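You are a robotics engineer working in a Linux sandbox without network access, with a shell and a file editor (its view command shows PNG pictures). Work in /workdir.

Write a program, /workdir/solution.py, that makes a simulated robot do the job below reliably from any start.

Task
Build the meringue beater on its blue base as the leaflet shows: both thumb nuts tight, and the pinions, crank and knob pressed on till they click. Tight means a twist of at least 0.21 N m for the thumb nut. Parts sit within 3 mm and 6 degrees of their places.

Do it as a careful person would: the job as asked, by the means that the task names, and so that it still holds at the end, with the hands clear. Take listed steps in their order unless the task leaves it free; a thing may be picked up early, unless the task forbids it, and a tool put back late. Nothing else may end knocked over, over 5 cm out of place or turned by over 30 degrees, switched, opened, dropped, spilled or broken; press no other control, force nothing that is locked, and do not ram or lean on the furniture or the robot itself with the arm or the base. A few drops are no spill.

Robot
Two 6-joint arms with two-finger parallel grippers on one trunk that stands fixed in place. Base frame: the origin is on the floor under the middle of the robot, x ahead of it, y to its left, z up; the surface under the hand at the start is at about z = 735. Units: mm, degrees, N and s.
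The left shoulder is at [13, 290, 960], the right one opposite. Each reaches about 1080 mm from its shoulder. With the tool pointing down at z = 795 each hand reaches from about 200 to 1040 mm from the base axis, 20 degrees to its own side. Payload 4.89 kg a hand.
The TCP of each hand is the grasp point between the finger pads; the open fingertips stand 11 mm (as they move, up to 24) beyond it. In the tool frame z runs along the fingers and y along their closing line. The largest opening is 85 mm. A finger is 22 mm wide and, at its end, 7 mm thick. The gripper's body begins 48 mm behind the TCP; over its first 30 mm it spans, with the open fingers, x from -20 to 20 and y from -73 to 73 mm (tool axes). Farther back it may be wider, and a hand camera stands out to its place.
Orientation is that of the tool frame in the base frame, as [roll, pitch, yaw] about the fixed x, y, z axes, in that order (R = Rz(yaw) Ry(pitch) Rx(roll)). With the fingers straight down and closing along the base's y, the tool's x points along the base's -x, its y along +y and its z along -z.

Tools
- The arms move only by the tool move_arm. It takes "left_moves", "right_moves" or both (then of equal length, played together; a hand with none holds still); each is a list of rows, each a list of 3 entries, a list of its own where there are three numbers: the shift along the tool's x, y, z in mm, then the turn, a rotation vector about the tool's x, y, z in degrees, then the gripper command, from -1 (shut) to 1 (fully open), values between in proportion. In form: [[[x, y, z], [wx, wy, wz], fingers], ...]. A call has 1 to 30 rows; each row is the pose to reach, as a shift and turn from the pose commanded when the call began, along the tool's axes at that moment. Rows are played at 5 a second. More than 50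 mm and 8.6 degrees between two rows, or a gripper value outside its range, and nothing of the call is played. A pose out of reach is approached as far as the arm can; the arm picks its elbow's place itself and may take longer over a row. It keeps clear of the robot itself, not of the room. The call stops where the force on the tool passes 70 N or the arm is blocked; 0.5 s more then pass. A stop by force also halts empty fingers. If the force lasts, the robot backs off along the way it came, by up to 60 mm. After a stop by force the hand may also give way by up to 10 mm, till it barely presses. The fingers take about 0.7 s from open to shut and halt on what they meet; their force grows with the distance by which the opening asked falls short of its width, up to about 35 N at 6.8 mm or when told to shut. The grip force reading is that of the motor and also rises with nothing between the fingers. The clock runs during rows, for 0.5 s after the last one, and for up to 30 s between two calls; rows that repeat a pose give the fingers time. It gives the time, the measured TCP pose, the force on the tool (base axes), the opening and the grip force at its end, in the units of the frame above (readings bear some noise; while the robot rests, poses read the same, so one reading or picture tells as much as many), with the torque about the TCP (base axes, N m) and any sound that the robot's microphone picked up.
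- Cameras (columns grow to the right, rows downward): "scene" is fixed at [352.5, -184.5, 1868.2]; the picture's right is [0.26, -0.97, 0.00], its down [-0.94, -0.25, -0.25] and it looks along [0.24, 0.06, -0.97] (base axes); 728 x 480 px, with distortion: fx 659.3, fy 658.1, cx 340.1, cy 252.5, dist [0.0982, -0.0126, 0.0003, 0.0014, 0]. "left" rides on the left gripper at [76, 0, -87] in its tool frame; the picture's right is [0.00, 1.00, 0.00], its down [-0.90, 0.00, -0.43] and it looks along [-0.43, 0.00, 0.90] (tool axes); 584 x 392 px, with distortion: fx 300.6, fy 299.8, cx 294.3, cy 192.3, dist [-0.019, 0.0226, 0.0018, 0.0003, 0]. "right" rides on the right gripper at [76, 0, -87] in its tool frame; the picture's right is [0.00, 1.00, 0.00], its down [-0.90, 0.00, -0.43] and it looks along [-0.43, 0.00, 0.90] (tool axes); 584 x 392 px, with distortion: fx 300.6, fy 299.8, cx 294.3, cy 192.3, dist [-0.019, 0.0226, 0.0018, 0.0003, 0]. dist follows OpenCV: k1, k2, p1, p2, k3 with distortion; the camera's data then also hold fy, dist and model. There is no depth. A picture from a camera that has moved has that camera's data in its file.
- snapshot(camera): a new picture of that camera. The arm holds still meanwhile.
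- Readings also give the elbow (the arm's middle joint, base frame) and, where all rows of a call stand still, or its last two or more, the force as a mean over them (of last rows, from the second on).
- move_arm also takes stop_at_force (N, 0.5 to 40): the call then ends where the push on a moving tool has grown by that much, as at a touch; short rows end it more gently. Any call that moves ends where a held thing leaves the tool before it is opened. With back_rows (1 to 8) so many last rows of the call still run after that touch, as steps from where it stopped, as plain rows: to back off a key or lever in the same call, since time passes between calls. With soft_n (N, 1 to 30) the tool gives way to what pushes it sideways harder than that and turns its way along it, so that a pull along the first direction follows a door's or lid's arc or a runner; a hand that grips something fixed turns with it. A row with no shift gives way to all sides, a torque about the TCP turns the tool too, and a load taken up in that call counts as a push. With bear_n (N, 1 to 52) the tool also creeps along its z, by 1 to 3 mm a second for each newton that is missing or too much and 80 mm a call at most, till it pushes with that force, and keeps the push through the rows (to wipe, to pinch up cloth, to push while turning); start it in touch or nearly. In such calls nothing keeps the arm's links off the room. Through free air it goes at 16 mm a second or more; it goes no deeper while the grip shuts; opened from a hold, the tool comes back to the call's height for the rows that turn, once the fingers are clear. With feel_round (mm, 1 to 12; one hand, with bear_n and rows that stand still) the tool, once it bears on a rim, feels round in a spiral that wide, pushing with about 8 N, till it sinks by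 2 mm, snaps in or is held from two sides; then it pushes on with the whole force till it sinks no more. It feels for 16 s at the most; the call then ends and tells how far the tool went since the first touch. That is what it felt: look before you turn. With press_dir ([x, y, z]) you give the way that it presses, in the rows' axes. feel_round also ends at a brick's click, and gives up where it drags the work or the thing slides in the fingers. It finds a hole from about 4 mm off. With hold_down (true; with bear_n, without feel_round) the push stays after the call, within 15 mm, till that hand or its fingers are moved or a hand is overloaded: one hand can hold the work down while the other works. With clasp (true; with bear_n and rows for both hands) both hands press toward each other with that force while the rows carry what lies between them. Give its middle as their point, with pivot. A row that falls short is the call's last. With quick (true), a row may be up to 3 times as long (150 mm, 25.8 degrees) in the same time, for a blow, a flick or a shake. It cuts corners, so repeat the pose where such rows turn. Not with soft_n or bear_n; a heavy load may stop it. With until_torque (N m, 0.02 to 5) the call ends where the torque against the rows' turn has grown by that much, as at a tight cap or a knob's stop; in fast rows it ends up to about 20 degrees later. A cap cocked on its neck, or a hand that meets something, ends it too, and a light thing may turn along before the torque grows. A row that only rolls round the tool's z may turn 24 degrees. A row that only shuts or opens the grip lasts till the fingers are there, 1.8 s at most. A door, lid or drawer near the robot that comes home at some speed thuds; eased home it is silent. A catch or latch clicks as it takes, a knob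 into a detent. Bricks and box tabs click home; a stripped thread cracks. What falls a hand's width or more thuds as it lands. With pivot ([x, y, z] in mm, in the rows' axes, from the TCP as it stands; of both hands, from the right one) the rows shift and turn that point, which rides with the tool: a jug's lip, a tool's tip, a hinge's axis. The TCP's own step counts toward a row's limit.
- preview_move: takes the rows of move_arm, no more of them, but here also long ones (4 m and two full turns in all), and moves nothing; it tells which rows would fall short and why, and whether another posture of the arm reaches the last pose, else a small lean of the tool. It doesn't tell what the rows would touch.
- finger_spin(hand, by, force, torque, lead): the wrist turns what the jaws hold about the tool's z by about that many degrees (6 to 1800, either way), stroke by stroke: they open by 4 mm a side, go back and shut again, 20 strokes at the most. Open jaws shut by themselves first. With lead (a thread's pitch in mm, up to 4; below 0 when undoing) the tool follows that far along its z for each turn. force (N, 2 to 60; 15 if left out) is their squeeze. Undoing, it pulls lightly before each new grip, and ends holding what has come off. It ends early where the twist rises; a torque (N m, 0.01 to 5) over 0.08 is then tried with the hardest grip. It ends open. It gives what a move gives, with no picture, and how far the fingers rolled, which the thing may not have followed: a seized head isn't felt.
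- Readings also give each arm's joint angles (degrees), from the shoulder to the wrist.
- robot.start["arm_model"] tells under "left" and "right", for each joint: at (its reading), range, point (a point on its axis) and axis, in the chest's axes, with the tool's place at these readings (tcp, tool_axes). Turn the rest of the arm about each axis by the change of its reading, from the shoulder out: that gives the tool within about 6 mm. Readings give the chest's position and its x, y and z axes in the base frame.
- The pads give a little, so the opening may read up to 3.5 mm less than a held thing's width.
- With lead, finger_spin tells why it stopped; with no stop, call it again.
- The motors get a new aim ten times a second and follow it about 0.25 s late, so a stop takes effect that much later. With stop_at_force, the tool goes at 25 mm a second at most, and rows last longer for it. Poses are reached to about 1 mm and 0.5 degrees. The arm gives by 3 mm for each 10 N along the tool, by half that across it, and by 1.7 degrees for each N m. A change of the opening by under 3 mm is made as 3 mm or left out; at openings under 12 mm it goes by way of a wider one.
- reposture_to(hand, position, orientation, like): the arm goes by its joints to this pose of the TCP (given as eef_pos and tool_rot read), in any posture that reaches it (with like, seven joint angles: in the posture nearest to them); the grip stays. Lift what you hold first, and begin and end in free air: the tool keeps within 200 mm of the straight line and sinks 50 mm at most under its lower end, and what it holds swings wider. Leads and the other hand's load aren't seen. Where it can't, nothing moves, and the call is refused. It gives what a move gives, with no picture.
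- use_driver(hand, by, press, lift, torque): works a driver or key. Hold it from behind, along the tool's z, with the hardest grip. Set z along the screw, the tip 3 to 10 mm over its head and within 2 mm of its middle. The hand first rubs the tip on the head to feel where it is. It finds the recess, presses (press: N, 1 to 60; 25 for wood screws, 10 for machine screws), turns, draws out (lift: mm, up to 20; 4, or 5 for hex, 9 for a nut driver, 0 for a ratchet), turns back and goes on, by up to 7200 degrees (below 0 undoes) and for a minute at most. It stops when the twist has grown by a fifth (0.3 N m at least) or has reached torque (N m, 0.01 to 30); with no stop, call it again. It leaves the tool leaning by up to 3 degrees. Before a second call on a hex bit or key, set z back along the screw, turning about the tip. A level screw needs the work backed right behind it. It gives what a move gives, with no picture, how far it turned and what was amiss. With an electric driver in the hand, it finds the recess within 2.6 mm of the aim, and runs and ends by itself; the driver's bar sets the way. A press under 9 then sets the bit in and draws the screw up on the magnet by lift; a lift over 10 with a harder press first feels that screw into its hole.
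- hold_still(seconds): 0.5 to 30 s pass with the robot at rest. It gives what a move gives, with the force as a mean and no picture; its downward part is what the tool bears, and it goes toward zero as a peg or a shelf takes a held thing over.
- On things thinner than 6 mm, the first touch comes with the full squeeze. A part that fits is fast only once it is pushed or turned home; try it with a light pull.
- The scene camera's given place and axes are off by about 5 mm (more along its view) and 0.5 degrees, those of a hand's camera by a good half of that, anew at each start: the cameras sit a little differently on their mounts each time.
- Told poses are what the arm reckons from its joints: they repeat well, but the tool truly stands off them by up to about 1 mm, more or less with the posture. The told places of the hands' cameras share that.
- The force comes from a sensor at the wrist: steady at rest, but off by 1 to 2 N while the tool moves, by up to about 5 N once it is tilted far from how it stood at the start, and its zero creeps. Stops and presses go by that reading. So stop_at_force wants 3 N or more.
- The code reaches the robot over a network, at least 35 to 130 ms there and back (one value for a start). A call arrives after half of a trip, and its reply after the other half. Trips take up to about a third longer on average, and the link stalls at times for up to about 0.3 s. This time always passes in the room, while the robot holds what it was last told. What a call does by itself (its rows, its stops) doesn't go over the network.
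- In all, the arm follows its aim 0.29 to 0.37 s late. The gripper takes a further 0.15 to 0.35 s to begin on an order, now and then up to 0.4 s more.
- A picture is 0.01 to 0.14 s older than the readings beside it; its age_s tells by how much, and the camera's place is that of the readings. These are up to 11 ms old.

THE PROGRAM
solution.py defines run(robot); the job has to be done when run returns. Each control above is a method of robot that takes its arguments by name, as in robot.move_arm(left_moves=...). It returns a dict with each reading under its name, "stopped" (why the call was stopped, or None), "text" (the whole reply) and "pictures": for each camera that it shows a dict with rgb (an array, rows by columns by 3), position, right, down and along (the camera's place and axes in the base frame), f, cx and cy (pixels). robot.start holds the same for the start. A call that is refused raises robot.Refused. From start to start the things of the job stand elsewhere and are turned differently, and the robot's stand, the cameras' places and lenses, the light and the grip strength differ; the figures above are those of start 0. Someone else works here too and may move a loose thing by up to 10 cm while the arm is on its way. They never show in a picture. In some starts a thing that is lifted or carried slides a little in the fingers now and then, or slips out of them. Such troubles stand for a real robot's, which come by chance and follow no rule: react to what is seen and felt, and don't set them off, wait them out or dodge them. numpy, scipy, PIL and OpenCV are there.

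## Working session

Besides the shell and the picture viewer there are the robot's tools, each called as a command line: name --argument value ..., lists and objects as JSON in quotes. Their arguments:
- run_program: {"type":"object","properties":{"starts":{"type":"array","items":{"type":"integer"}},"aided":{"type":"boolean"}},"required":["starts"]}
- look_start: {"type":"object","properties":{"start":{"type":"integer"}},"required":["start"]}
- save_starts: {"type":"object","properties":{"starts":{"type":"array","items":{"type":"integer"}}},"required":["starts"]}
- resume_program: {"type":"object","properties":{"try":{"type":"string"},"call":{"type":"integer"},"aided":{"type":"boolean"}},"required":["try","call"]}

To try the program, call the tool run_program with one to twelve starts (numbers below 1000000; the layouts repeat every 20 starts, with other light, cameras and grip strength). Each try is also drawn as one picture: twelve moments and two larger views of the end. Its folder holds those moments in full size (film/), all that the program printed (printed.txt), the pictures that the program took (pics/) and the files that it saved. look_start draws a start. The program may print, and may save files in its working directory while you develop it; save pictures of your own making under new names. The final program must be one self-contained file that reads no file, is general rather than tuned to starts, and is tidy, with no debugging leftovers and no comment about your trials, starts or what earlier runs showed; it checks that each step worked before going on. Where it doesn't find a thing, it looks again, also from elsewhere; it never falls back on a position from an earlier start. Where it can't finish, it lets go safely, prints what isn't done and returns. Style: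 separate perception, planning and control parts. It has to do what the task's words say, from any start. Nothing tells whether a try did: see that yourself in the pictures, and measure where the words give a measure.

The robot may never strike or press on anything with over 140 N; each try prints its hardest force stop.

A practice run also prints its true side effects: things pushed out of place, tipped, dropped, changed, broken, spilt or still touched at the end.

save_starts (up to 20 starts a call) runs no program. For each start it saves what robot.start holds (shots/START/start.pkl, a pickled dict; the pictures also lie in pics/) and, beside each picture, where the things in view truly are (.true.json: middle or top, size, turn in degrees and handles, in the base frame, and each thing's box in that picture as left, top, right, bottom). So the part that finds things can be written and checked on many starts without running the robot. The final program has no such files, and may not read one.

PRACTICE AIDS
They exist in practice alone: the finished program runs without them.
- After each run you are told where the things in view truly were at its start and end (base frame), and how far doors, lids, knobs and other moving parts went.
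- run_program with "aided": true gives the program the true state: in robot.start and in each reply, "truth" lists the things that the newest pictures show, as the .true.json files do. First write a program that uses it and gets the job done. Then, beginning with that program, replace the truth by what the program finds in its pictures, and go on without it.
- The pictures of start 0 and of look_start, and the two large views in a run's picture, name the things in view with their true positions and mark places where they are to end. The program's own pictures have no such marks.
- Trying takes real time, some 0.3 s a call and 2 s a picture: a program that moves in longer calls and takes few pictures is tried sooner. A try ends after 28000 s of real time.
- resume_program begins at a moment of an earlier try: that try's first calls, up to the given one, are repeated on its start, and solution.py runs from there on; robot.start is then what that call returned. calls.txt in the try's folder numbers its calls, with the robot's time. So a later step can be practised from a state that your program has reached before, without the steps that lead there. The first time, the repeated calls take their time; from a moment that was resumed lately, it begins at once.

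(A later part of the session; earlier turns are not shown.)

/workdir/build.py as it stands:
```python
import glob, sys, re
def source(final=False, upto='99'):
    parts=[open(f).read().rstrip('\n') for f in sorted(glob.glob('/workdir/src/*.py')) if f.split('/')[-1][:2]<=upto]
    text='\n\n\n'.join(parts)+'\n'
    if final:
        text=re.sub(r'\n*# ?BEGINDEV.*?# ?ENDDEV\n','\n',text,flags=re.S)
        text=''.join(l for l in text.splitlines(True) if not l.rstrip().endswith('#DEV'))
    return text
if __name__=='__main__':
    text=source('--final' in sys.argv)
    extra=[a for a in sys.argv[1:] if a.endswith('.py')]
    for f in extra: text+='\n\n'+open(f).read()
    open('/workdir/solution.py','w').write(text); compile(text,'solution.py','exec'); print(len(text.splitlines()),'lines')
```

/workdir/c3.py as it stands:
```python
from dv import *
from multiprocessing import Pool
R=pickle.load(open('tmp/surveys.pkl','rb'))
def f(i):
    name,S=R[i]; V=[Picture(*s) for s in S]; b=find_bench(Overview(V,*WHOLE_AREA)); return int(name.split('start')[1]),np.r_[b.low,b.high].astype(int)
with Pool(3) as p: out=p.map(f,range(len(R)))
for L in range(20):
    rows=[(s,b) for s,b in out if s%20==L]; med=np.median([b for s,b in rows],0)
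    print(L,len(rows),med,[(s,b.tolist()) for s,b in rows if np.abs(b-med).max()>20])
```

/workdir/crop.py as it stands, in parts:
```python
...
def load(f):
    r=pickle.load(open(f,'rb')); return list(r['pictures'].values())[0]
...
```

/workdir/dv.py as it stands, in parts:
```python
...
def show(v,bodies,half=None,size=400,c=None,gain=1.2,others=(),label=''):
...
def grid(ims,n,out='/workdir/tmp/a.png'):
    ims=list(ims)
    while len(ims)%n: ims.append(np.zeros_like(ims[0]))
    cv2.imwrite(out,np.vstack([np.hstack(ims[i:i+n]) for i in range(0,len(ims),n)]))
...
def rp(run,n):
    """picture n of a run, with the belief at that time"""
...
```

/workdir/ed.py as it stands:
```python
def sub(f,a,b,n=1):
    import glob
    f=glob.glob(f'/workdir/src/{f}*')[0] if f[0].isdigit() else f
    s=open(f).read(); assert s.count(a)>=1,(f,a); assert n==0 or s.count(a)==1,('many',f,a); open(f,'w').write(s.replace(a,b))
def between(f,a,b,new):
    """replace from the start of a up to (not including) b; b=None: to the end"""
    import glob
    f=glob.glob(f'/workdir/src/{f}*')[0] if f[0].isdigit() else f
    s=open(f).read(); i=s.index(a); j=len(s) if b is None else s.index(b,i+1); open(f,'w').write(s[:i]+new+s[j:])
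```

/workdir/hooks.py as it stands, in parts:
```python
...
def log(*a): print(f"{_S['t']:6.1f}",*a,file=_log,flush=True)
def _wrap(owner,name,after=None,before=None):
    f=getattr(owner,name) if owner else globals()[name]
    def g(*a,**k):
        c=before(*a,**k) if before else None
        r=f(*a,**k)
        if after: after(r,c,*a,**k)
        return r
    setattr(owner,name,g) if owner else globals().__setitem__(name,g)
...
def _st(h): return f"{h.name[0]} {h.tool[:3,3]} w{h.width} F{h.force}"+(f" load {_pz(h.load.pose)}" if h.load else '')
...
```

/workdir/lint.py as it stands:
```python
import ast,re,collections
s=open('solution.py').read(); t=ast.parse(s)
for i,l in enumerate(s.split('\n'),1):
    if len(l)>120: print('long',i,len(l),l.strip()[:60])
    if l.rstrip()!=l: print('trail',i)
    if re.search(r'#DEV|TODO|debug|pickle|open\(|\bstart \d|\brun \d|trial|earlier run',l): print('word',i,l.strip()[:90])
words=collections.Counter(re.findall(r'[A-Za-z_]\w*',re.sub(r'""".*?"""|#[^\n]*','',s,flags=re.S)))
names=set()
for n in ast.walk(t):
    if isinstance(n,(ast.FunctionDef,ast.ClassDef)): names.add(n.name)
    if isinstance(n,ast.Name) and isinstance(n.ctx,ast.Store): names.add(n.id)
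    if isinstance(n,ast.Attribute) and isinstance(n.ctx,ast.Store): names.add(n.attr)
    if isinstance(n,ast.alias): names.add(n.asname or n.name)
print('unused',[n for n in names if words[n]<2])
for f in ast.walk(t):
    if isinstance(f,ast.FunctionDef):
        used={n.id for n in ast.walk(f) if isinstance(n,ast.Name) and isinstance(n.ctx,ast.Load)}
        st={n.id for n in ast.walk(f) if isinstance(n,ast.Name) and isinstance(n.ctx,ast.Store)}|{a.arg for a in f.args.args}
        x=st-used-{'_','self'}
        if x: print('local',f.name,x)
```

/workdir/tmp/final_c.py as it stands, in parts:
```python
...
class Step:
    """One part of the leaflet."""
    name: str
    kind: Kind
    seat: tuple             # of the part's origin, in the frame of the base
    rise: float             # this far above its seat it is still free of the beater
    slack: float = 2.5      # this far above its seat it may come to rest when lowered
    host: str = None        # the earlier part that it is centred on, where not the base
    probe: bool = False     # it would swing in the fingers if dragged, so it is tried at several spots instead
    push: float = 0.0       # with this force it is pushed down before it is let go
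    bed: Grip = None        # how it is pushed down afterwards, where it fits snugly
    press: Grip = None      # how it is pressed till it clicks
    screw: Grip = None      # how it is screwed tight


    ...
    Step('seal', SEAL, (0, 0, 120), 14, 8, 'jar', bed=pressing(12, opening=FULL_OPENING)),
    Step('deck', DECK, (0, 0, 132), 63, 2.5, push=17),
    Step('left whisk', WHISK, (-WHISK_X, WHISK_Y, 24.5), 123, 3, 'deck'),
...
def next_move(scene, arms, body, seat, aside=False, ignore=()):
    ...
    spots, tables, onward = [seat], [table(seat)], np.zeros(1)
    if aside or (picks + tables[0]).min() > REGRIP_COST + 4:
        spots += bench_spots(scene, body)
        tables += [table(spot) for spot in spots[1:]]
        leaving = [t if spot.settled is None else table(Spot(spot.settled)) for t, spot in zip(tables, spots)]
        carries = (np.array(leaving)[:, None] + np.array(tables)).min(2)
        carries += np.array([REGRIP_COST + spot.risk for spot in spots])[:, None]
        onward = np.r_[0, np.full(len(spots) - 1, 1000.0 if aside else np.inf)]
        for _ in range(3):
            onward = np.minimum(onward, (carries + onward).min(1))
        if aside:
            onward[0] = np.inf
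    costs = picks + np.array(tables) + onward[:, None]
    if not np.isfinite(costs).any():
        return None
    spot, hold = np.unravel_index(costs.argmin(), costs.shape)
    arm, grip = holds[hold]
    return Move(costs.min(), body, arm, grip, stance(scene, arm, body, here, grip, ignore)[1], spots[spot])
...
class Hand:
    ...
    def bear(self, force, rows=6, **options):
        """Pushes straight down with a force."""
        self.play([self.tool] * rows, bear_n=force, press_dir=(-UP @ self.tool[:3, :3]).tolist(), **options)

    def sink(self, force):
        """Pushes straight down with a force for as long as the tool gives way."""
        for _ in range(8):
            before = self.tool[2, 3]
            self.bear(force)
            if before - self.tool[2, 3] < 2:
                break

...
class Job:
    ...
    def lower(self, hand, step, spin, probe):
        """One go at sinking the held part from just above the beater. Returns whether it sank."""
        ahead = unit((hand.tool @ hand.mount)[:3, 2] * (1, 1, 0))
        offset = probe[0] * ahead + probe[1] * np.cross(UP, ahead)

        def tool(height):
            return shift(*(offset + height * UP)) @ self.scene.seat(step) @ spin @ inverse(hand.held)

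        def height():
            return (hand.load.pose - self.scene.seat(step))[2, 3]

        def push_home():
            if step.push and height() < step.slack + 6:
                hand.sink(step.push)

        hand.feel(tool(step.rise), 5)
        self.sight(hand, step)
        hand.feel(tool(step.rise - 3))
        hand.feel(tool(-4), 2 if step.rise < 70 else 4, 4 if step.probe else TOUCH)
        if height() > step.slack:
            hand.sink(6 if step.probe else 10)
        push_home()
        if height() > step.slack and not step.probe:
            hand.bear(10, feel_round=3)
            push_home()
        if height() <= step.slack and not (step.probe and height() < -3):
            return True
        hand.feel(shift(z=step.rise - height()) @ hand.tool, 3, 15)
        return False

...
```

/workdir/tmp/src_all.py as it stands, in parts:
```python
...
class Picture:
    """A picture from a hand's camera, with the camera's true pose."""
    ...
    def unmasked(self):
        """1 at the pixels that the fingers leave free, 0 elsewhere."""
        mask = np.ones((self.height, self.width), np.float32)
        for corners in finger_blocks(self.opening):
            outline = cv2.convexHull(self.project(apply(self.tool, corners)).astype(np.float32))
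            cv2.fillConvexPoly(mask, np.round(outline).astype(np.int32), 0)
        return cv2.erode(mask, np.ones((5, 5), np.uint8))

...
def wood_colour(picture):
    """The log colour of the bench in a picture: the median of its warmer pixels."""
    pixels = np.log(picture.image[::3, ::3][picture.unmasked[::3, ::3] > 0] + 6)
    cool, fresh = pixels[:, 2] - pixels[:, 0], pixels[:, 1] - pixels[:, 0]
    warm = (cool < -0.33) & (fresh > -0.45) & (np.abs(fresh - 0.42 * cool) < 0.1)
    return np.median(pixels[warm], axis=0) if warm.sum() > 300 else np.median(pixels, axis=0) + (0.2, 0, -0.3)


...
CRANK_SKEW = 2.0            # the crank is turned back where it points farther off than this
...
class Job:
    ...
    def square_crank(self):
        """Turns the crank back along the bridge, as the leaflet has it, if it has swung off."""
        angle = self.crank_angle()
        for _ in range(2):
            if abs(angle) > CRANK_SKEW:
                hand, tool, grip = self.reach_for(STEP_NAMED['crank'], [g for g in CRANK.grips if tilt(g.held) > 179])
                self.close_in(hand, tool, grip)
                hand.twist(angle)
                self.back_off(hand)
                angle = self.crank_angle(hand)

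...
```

```bash
cd /workdir && cat > c5.py <<'E'
from dv import *
R=pickle.load(open('tmp/surveys.pkl','rb'))
def wc2(picture):
    pixels = np.log(picture.image[::3, ::3][picture.unmasked[::3, ::3] > 0] + 6)
    cool, fresh = pixels[:, 2] - pixels[:, 0], pixels[:, 1] - pixels[:, 0]
    warm = (cool < -0.33) & (fresh > -0.45) & (np.abs(fresh - 0.42 * cool) < 0.1)
    if warm.sum()<=300: return wood_colour(picture)
    return np.median(pixels[warm & (cool < np.percentile(cool[warm], 20) + 0.2)], axis=0)
rows=[]
for name,S in R:
    for k,s in enumerate(S):
        v=Picture(*s); d=wc2(v)-wood_colour(v); rows.append((name,k,d[2]-d[0],d[1]))
for d0 in sorted(glob.glob('runs/04[12]*')+glob.glob('runs/030*')):
    for n in range(8,120,4):
        try: v=rp(d0.split('/')[-1],n)
        except Exception: continue
        d=wc2(v)-wood_colour(v); rows.append((d0,n,d[2]-d[0],d[1]))
A=np.array([r[2:] for r in rows]); np.set_printoptions(precision=3)
print(len(A),np.percentile(np.abs(A),[50,90,99,100],axis=0))
for i in np.argsort(-np.abs(A[:,0]))[:8]: print(rows[i][:2],A[i])
E
python3 c5.py; cat > c6.py <<'E'
from dv import *
ims=[]
for n in (25,27,28,29,33,34,35,36,37,40,41,131):
    v=rp('042_start315',n); ims.append(show(v,[],85,400,(769,-30,860)))
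grid(ims,4)
E
python3 c6.py; sed -n '/seated deck/,$p' runs/042_start315/log.txt | grep -E "TROUBLE|CARRY|STOP|HEARD" | cut -c1-150 | head -50
```

```text
1370 [[0.005 0.002]
 [0.015 0.011]
 [0.045 0.041]
 [0.244 0.151]]
('042_start311', 0) [-0.244  0.151]
('runs/042_start311', 16) [-0.099  0.09 ]
('037_start281', 3) [-0.096  0.052]
('runs/042_start311', 24) [-0.088 -0.047]
('023_start175', 5) [-0.08  -0.012]
('030_start233', 3) [-0.067  0.097]
('032_start258', 3) [-0.057  0.065]
('032_start232', 5) [-0.057 -0.037]
 338.4 CARRY whisk L lean 0 cost 3 from [643.5 350.5] to seat
 379.9    HEARD thud
 379.9    STOP stopped in row 7 (left hand): the held thing left the tool; the commanded pose is now the measured one 
 379.9 TROUBLE the whisk slipped out of the fingers
 413.2 CARRY whisk L lean 42 cost 12 from [560.   0.] to seat
 496.7 CARRY whisk R lean 42 cost 15 from [579.7 180.1] to seat
 571.2 CARRY pinion L lean 0 cost 6 from [436.9 117. ] to seat
 608.8    STOP stopped in row 5 (left hand): the held thing left the tool; the commanded pose is now the measured one 
 608.8 TROUBLE the pinion slipped out of the fingers
 620.7 CARRY pinion L lean 15 cost 10 from [707.9 266.6] to seat
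 727.6    HEARD snap
 731.0 CARRY pinion L lean 65 cost 19 from [524.5  64.2] to [560.    0.    4.1] h90.0 t20.0
 793.1    STOP stopped in row 14 (left hand): the held thing left the tool; the commanded pose is now the measured one 
 793.1 TROUBLE the pinion slipped out of the fingers
 830.6 CARRY pinion R lean 65 cost 19 from [437.7 -34.2] to [640.  160.    4.1] h180.0 t20.0
 904.7 CARRY pinion L lean 0 cost 6 from [639.8 160.4] to seat
 944.9    STOP stopped in row 5 (left hand): the held thing left the tool; the commanded pose is now the measured one 
 944.9 TROUBLE the pinion slipped out of the fingers
 980.6 CARRY pinion L lean 0 cost 6 from [634.1 140.7] to seat
1053.4    HEARD snap
1056.8 CARRY gear R lean 0 cost 4 from [649.7 -96.4] to seat
1111.3 CARRY bridge R lean 0 cost 11 from [ 733.2 -278.9] to seat
1153.9 CARRY nut L lean 0 cost 8 from [514.1 156.3] to seat
1380.3    STOP the twist at the wrist rose to the torque asked for 
1383.7 CARRY nut R lean 0 cost 8 from [ 661.6 -283.6] to seat
1633.6    STOP the twist at the wrist rose to the torque asked for 
1637.0 CARRY crank R lean 70 cost 18 from [ 603.7 -383.8] to [560.    0.    3.7] h180.0 t22.0
1686.6 CARRY crank R lean 0 cost 5 from [537.   0.] to seat
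1744.4    HEARD snap
1758.9 CARRY knob R lean 0 cost 5 from [ 500. -140.] to seat
1814.3    HEARD snap
```

View /workdir/tmp/a.png

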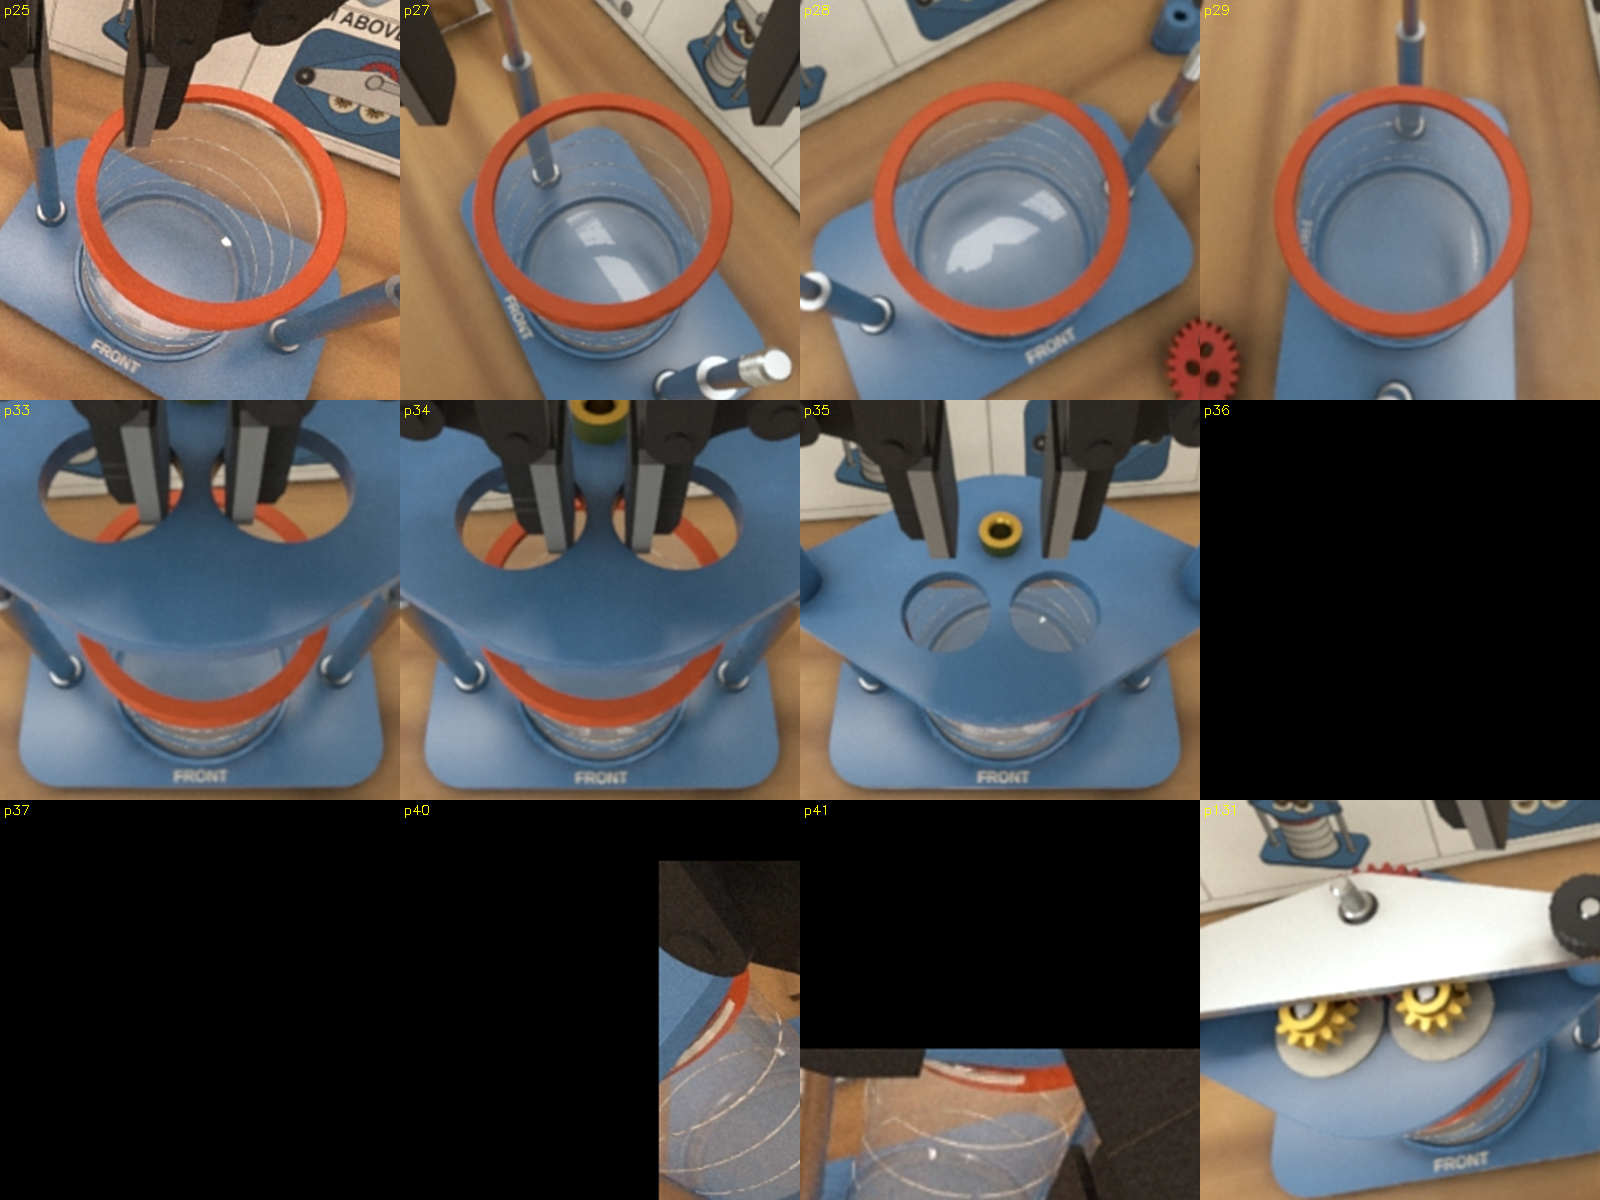

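```bash
cd /workdir && cat > e.py <<'E'
from ed import *
sub('35',"""    return np.median(pixels[warm], axis=0) if warm.sum() > 300 else np.median(pixels, axis=0) + (0.2, 0, -0.3)
""","""    if warm.sum() < 300:
        return np.median(pixels, axis=0) + (0.2, 0, -0.3)
    return np.median(pixels[warm & (cool < np.percentile(cool[warm], 20) + 0.2)], axis=0)
""")
sub('35','''the median of its warmer pixels."""''','''that of its warmest pixels, since even the floor may look warm."""''')
E
python3 e.py; python3 c3.py | grep -E "^11"; python3 - <<'E'
import pickle,glob
for d in sorted(glob.glob('runs/03[1-9]*')+glob.glob('runs/04*')):
    out=[];last=None
    for f in sorted(glob.glob(d+'/p*.pkl')):
        r=pickle.load(open(f,'rb')); T={t['name']:t for t in r['truth'] or []}
        if 'jar seal' in T and 'beater jar' in T and 'beater base' in T and 850<T['jar seal']['centre'][2]<870:
            s,j,b=(T[k]['centre'] for k in ('jar seal','beater jar','beater base'))
            t=(int(s[0]-j[0]),int(s[1]-j[1]),int(s[2]),T['jar seal']['tilt'])
            if t!=last: out.append(f'{f[-7:-4]}:{t}'.replace(' ','')); last=t
    if out: print(d[5:],*out[:9])
E
for n in 25 26 27 28 29 30 33 34 35; do python3 -c "
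import pickle
r=pickle.load(open('runs/042_start315/p%03d.pkl'%$n,'rb')); print($n,[(t['name'][-4:],t['centre'],t['yaw'],t.get('foot_top_z')) for t in r['truth'] if t['name'][-4:] in (' jar','seal','deck')])"; done
```

```text
11 8 [ 424. -677. 1233.  747.] []
031_start222 017:(-1,1,866,1) 019:(0,0,860,0)
031_start223 019:(0,1,866,1) 021:(0,1,860,0) 029:(-1,0,860,0)
031_start230 019:(0,1,865,4) 021:(0,1,860,0) 029:(0,0,860,0)
031_start231 027:(0,-1,866,1) 029:(0,0,860,0)
039_start300 021:(0,0,866,3) 023:(0,0,860,0)
039_start302 017:(0,1,864,5) 019:(0,0,860,0)
039_start304 021:(0,0,867,5) 023:(0,0,860,0)
039_start307 019:(0,0,866,3) 021:(0,0,860,0)
040_start304 021:(0,0,866,2) 023:(0,-1,860,0) 031:(0,1,860,0)
040_start307 026:(-1,0,865,2) 028:(0,0,860,0)
040_start309 024:(0,0,865,4) 026:(0,0,860,0)
040_start310 019:(0,1,865,4) 021:(0,0,860,0) 029:(0,-1,860,0)
041_start301 030:(0,0,865,2) 032:(0,0,860,0) 119:(-1,0,860,0) 127:(0,0,860,0) 133:(-1,0,860,0) 135:(0,0,860,0)
041_start303 017:(0,1,864,4) 019:(0,0,860,0) 101:(1,0,860,0)
041_start306 017:(0,1,866,3) 019:(0,0,860,0) 066:(-1,0,860,0) 136:(0,0,860,0)
041_start310 019:(0,0,866,2) 021:(0,0,860,0) 122:(0,1,860,0) 128:(0,0,860,0) 130:(0,1,860,0) 162:(0,0,860,0)
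042_start305 023:(-1,0,866,3) 025:(0,0,860,0)
042_start308 027:(0,0,864,3) 029:(0,0,860,0)
042_start311 043:(0,-1,866,2) 045:(0,0,860,0)
042_start312 017:(0,0,867,3) 019:(0,0,860,0) 047:(-1,-1,860,0) 073:(0,-1,860,0) 075:(0,0,860,0) 081:(-1,0,860,0)
042_start313 028:(-1,0,866,2) 030:(0,0,860,0) 083:(-1,0,860,0) 140:(0,0,860,0) 148:(0,1,860,0)
042_start314 023:(-1,0,865,2) 025:(0,0,860,0)
042_start315 025:(0,-1,866,2) 027:(0,-1,860,0) 035:(1,-7,860,0) 123:(1,-7,861,0)
042_start318 029:(0,0,865,3) 031:(0,0,860,0)
25 [(' jar', [770.0, -30.0, 806.0], 159.0, [750.0, 862.0]), ('seal', [770.0, -31.0, 866.0], 42.0, [858.0, 875.0]), ('deck', [839.0, -299.0, 752.0], -90.0, [735.0, 769.0])]
26 [(' jar', [770.0, -30.0, 806.0], 159.0, [750.0, 862.0]), ('seal', [770.0, -31.0, 866.0], 42.0, [858.0, 875.0]), ('deck', [839.0, -299.0, 752.0], -90.0, [735.0, 769.0])]
27 [(' jar', [770.0, -30.0, 806.0], 159.0, [750.0, 862.0]), ('seal', [770.0, -31.0, 860.0], 42.0, [854.0, 866.0]), ('deck', [839.0, -299.0, 752.0], -90.0, [735.0, 769.0])]
28 [(' jar', [770.0, -30.0, 806.0], 159.0, [750.0, 862.0]), ('seal', [770.0, -31.0, 860.0], 42.0, [854.0, 866.0]), ('deck', [839.0, -299.0, 752.0], -90.0, [735.0, 769.0])]
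29 [(' jar', [770.0, -30.0, 806.0], 159.0, [750.0, 862.0]), ('seal', [770.0, -31.0, 860.0], 42.0, [854.0, 866.0]), ('deck', [839.0, -299.0, 752.0], -90.0, [735.0, 769.0])]
30 [(' jar', [770.0, -30.0, 806.0], 159.0, [750.0, 862.0]), ('seal', [770.0, -31.0, 860.0], 42.0, [854.0, 866.0]), ('deck', [839.0, -299.0, 752.0], -90.0, [735.0, 769.0])]
33 [(' jar', [770.0, -30.0, 806.0], 159.0, [750.0, 862.0]), ('seal', [770.0, -31.0, 860.0], 42.0, [854.0, 866.0]), ('deck', [769.0, -29.0, 969.0], -94.0, [952.0, 987.0])]
34 [(' jar', [770.0, -30.0, 806.0], 159.0, [750.0, 862.0]), ('seal', [770.0, -31.0, 860.0], 42.0, [854.0, 866.0]), ('deck', [769.0, -30.0, 947.0], -94.0, [930.0, 965.0])]
35 [(' jar', [769.0, -28.0, 806.0], 160.0, [750.0, 862.0]), ('seal', [770.0, -35.0, 860.0], 45.0, [854.0, 866.0]), ('deck', [769.0, -30.0, 884.0], -94.0, [867.0, 901.0])]
```

```bash
cd /workdir; for d in runs/03[19]* runs/04*; do echo -n "${d:5} "; sed -n '/took deck/,/seated deck/p' $d/log.txt | grep -E "short|SHORT|bear" | sed -E 's/.*(touch short|FELL SHORT|bear [0-9]+).* F\[[^]]* ([-0-9.]+) *\] load \[.* ([-0-9.]+) *\] h.*/\1 F\2 z\3;/' | tr '\n' ' '; echo; done | cut -c1-220
```

```text
031_start222 touch short F0.4 z131.7; bear 17 F14.3 z131.7; 
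031_start223 touch short F1.1 z131.3; bear 17 F15. z131.4; 
031_start230 touch short F0.2 z131.6; bear 17 F16.8 z131.5; 
031_start231 touch short F0.8 z132.3; bear 17 F14.4 z132.2; 
039_start300 touch short F0. z131.4; bear 17 F16.2 z131.4; 
039_start302 touch short F1.3 z131.7; bear 17 F15. z131.6; 
039_start304 touch short F1.1 z131.6; bear 17 F14.4 z131.6; 
039_start307 touch short F-1.1 z132.5; bear 17 F14.9 z132.2; 
040_start304 touch short F1.3 z131.3; bear 17 F14.9 z131.3; 
040_start307 touch short F-0.9 z132.1; bear 17 F16.8 z132.; 
040_start309 touch short F1.4 z131.4; bear 17 F16.3 z130.8; 
040_start310 touch short F0.4 z131.2; bear 17 F15.1 z131.3; 
041_start301 touch short F0.9 z130.8; bear 17 F16.2 z130.9; 
041_start303 touch short F-0.2 z132.2; bear 17 F15.5 z132.2; 
041_start306 touch short F3.2 z131.4; bear 17 F15. z131.4; 
041_start310 touch short F1.1 z131.5; bear 17 F15.1 z131.6; 
042_start305 touch short F0.8 z131.4; bear 17 F14.9 z131.4; 
042_start308 touch short F0.7 z131.6; bear 17 F14.4 z131.6; 
042_start311 touch short F0.9 z132.2; bear 17 F16.3 z132.2; 
042_start312 touch short F0.4 z131.5; bear 17 F14.7 z131.5; 
042_start313 touch short F-1.4 z132.3; bear 17 F14.8 z131.7; 
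042_start314 touch short F-2. z159.5; bear 10 F-0.3 z145.5; bear 10 F0. z134.5; bear 10 F8. z131.7; bear 10 F7.8 z131.7; bear 17 F15. z131.7; 
042_start315 FELL SHORT F3.5 z131.8; bear 17 F14.7 z129.2; bear 17 F15.9 z129.2; 
042_start318 touch short F1.1 z130.9; bear 17 F15. z130.3; 
```

```bash
cd /workdir && cat > e.py <<'E'
from ed import *
sub('60',"""        def push_home():
            if step.push and height() < step.slack + 6:
                hand.sink(step.push)

""","")
sub('60',"""            hand.bear(10, feel_round=3)
            push_home()
""","""            hand.bear(10, feel_round=3)
""")
sub('60',"        push_home()\n","")
sub('20',", 63, 2.5, push=17),",", 63),")
sub('20',"    push: float = 0.0       # with this force it is pushed down before it is let go\n","")
sub('20',"# how it is pushed down afterwards, where it fits snugly","# how it is pushed down, where it fits snugly")
sub('60',"""        for _ in range(2):
            if abs(angle) > CRANK_SKEW:""","""        for _ in range(3):
            if abs(angle) > CRANK_SKEW:""")
E
python3 e.py; python3 build.py --final && python3 lint.py && cp solution.py tmp/final_c.py && rm -r tmp/src_ctx14 && cp -r src tmp/src_ctx14
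cat >> hooks.py <<'E'
_wrap(Job,'crank_angle',lambda r,c,j,*a: log('ANGLE',round(r,1),[(t['name'][-5:],t['yaw'],t['tilt']) for t in _S.get('truth') or [] if t['name'][-5:] in ('crank',' base')]))
_wrap(Job,'leave',before=lambda j,h: log('LEAVE',_st(h)))
E
python3 build.py hooks.py
```

```text
2670 lines
unused ['__call__']
2746 lines
```

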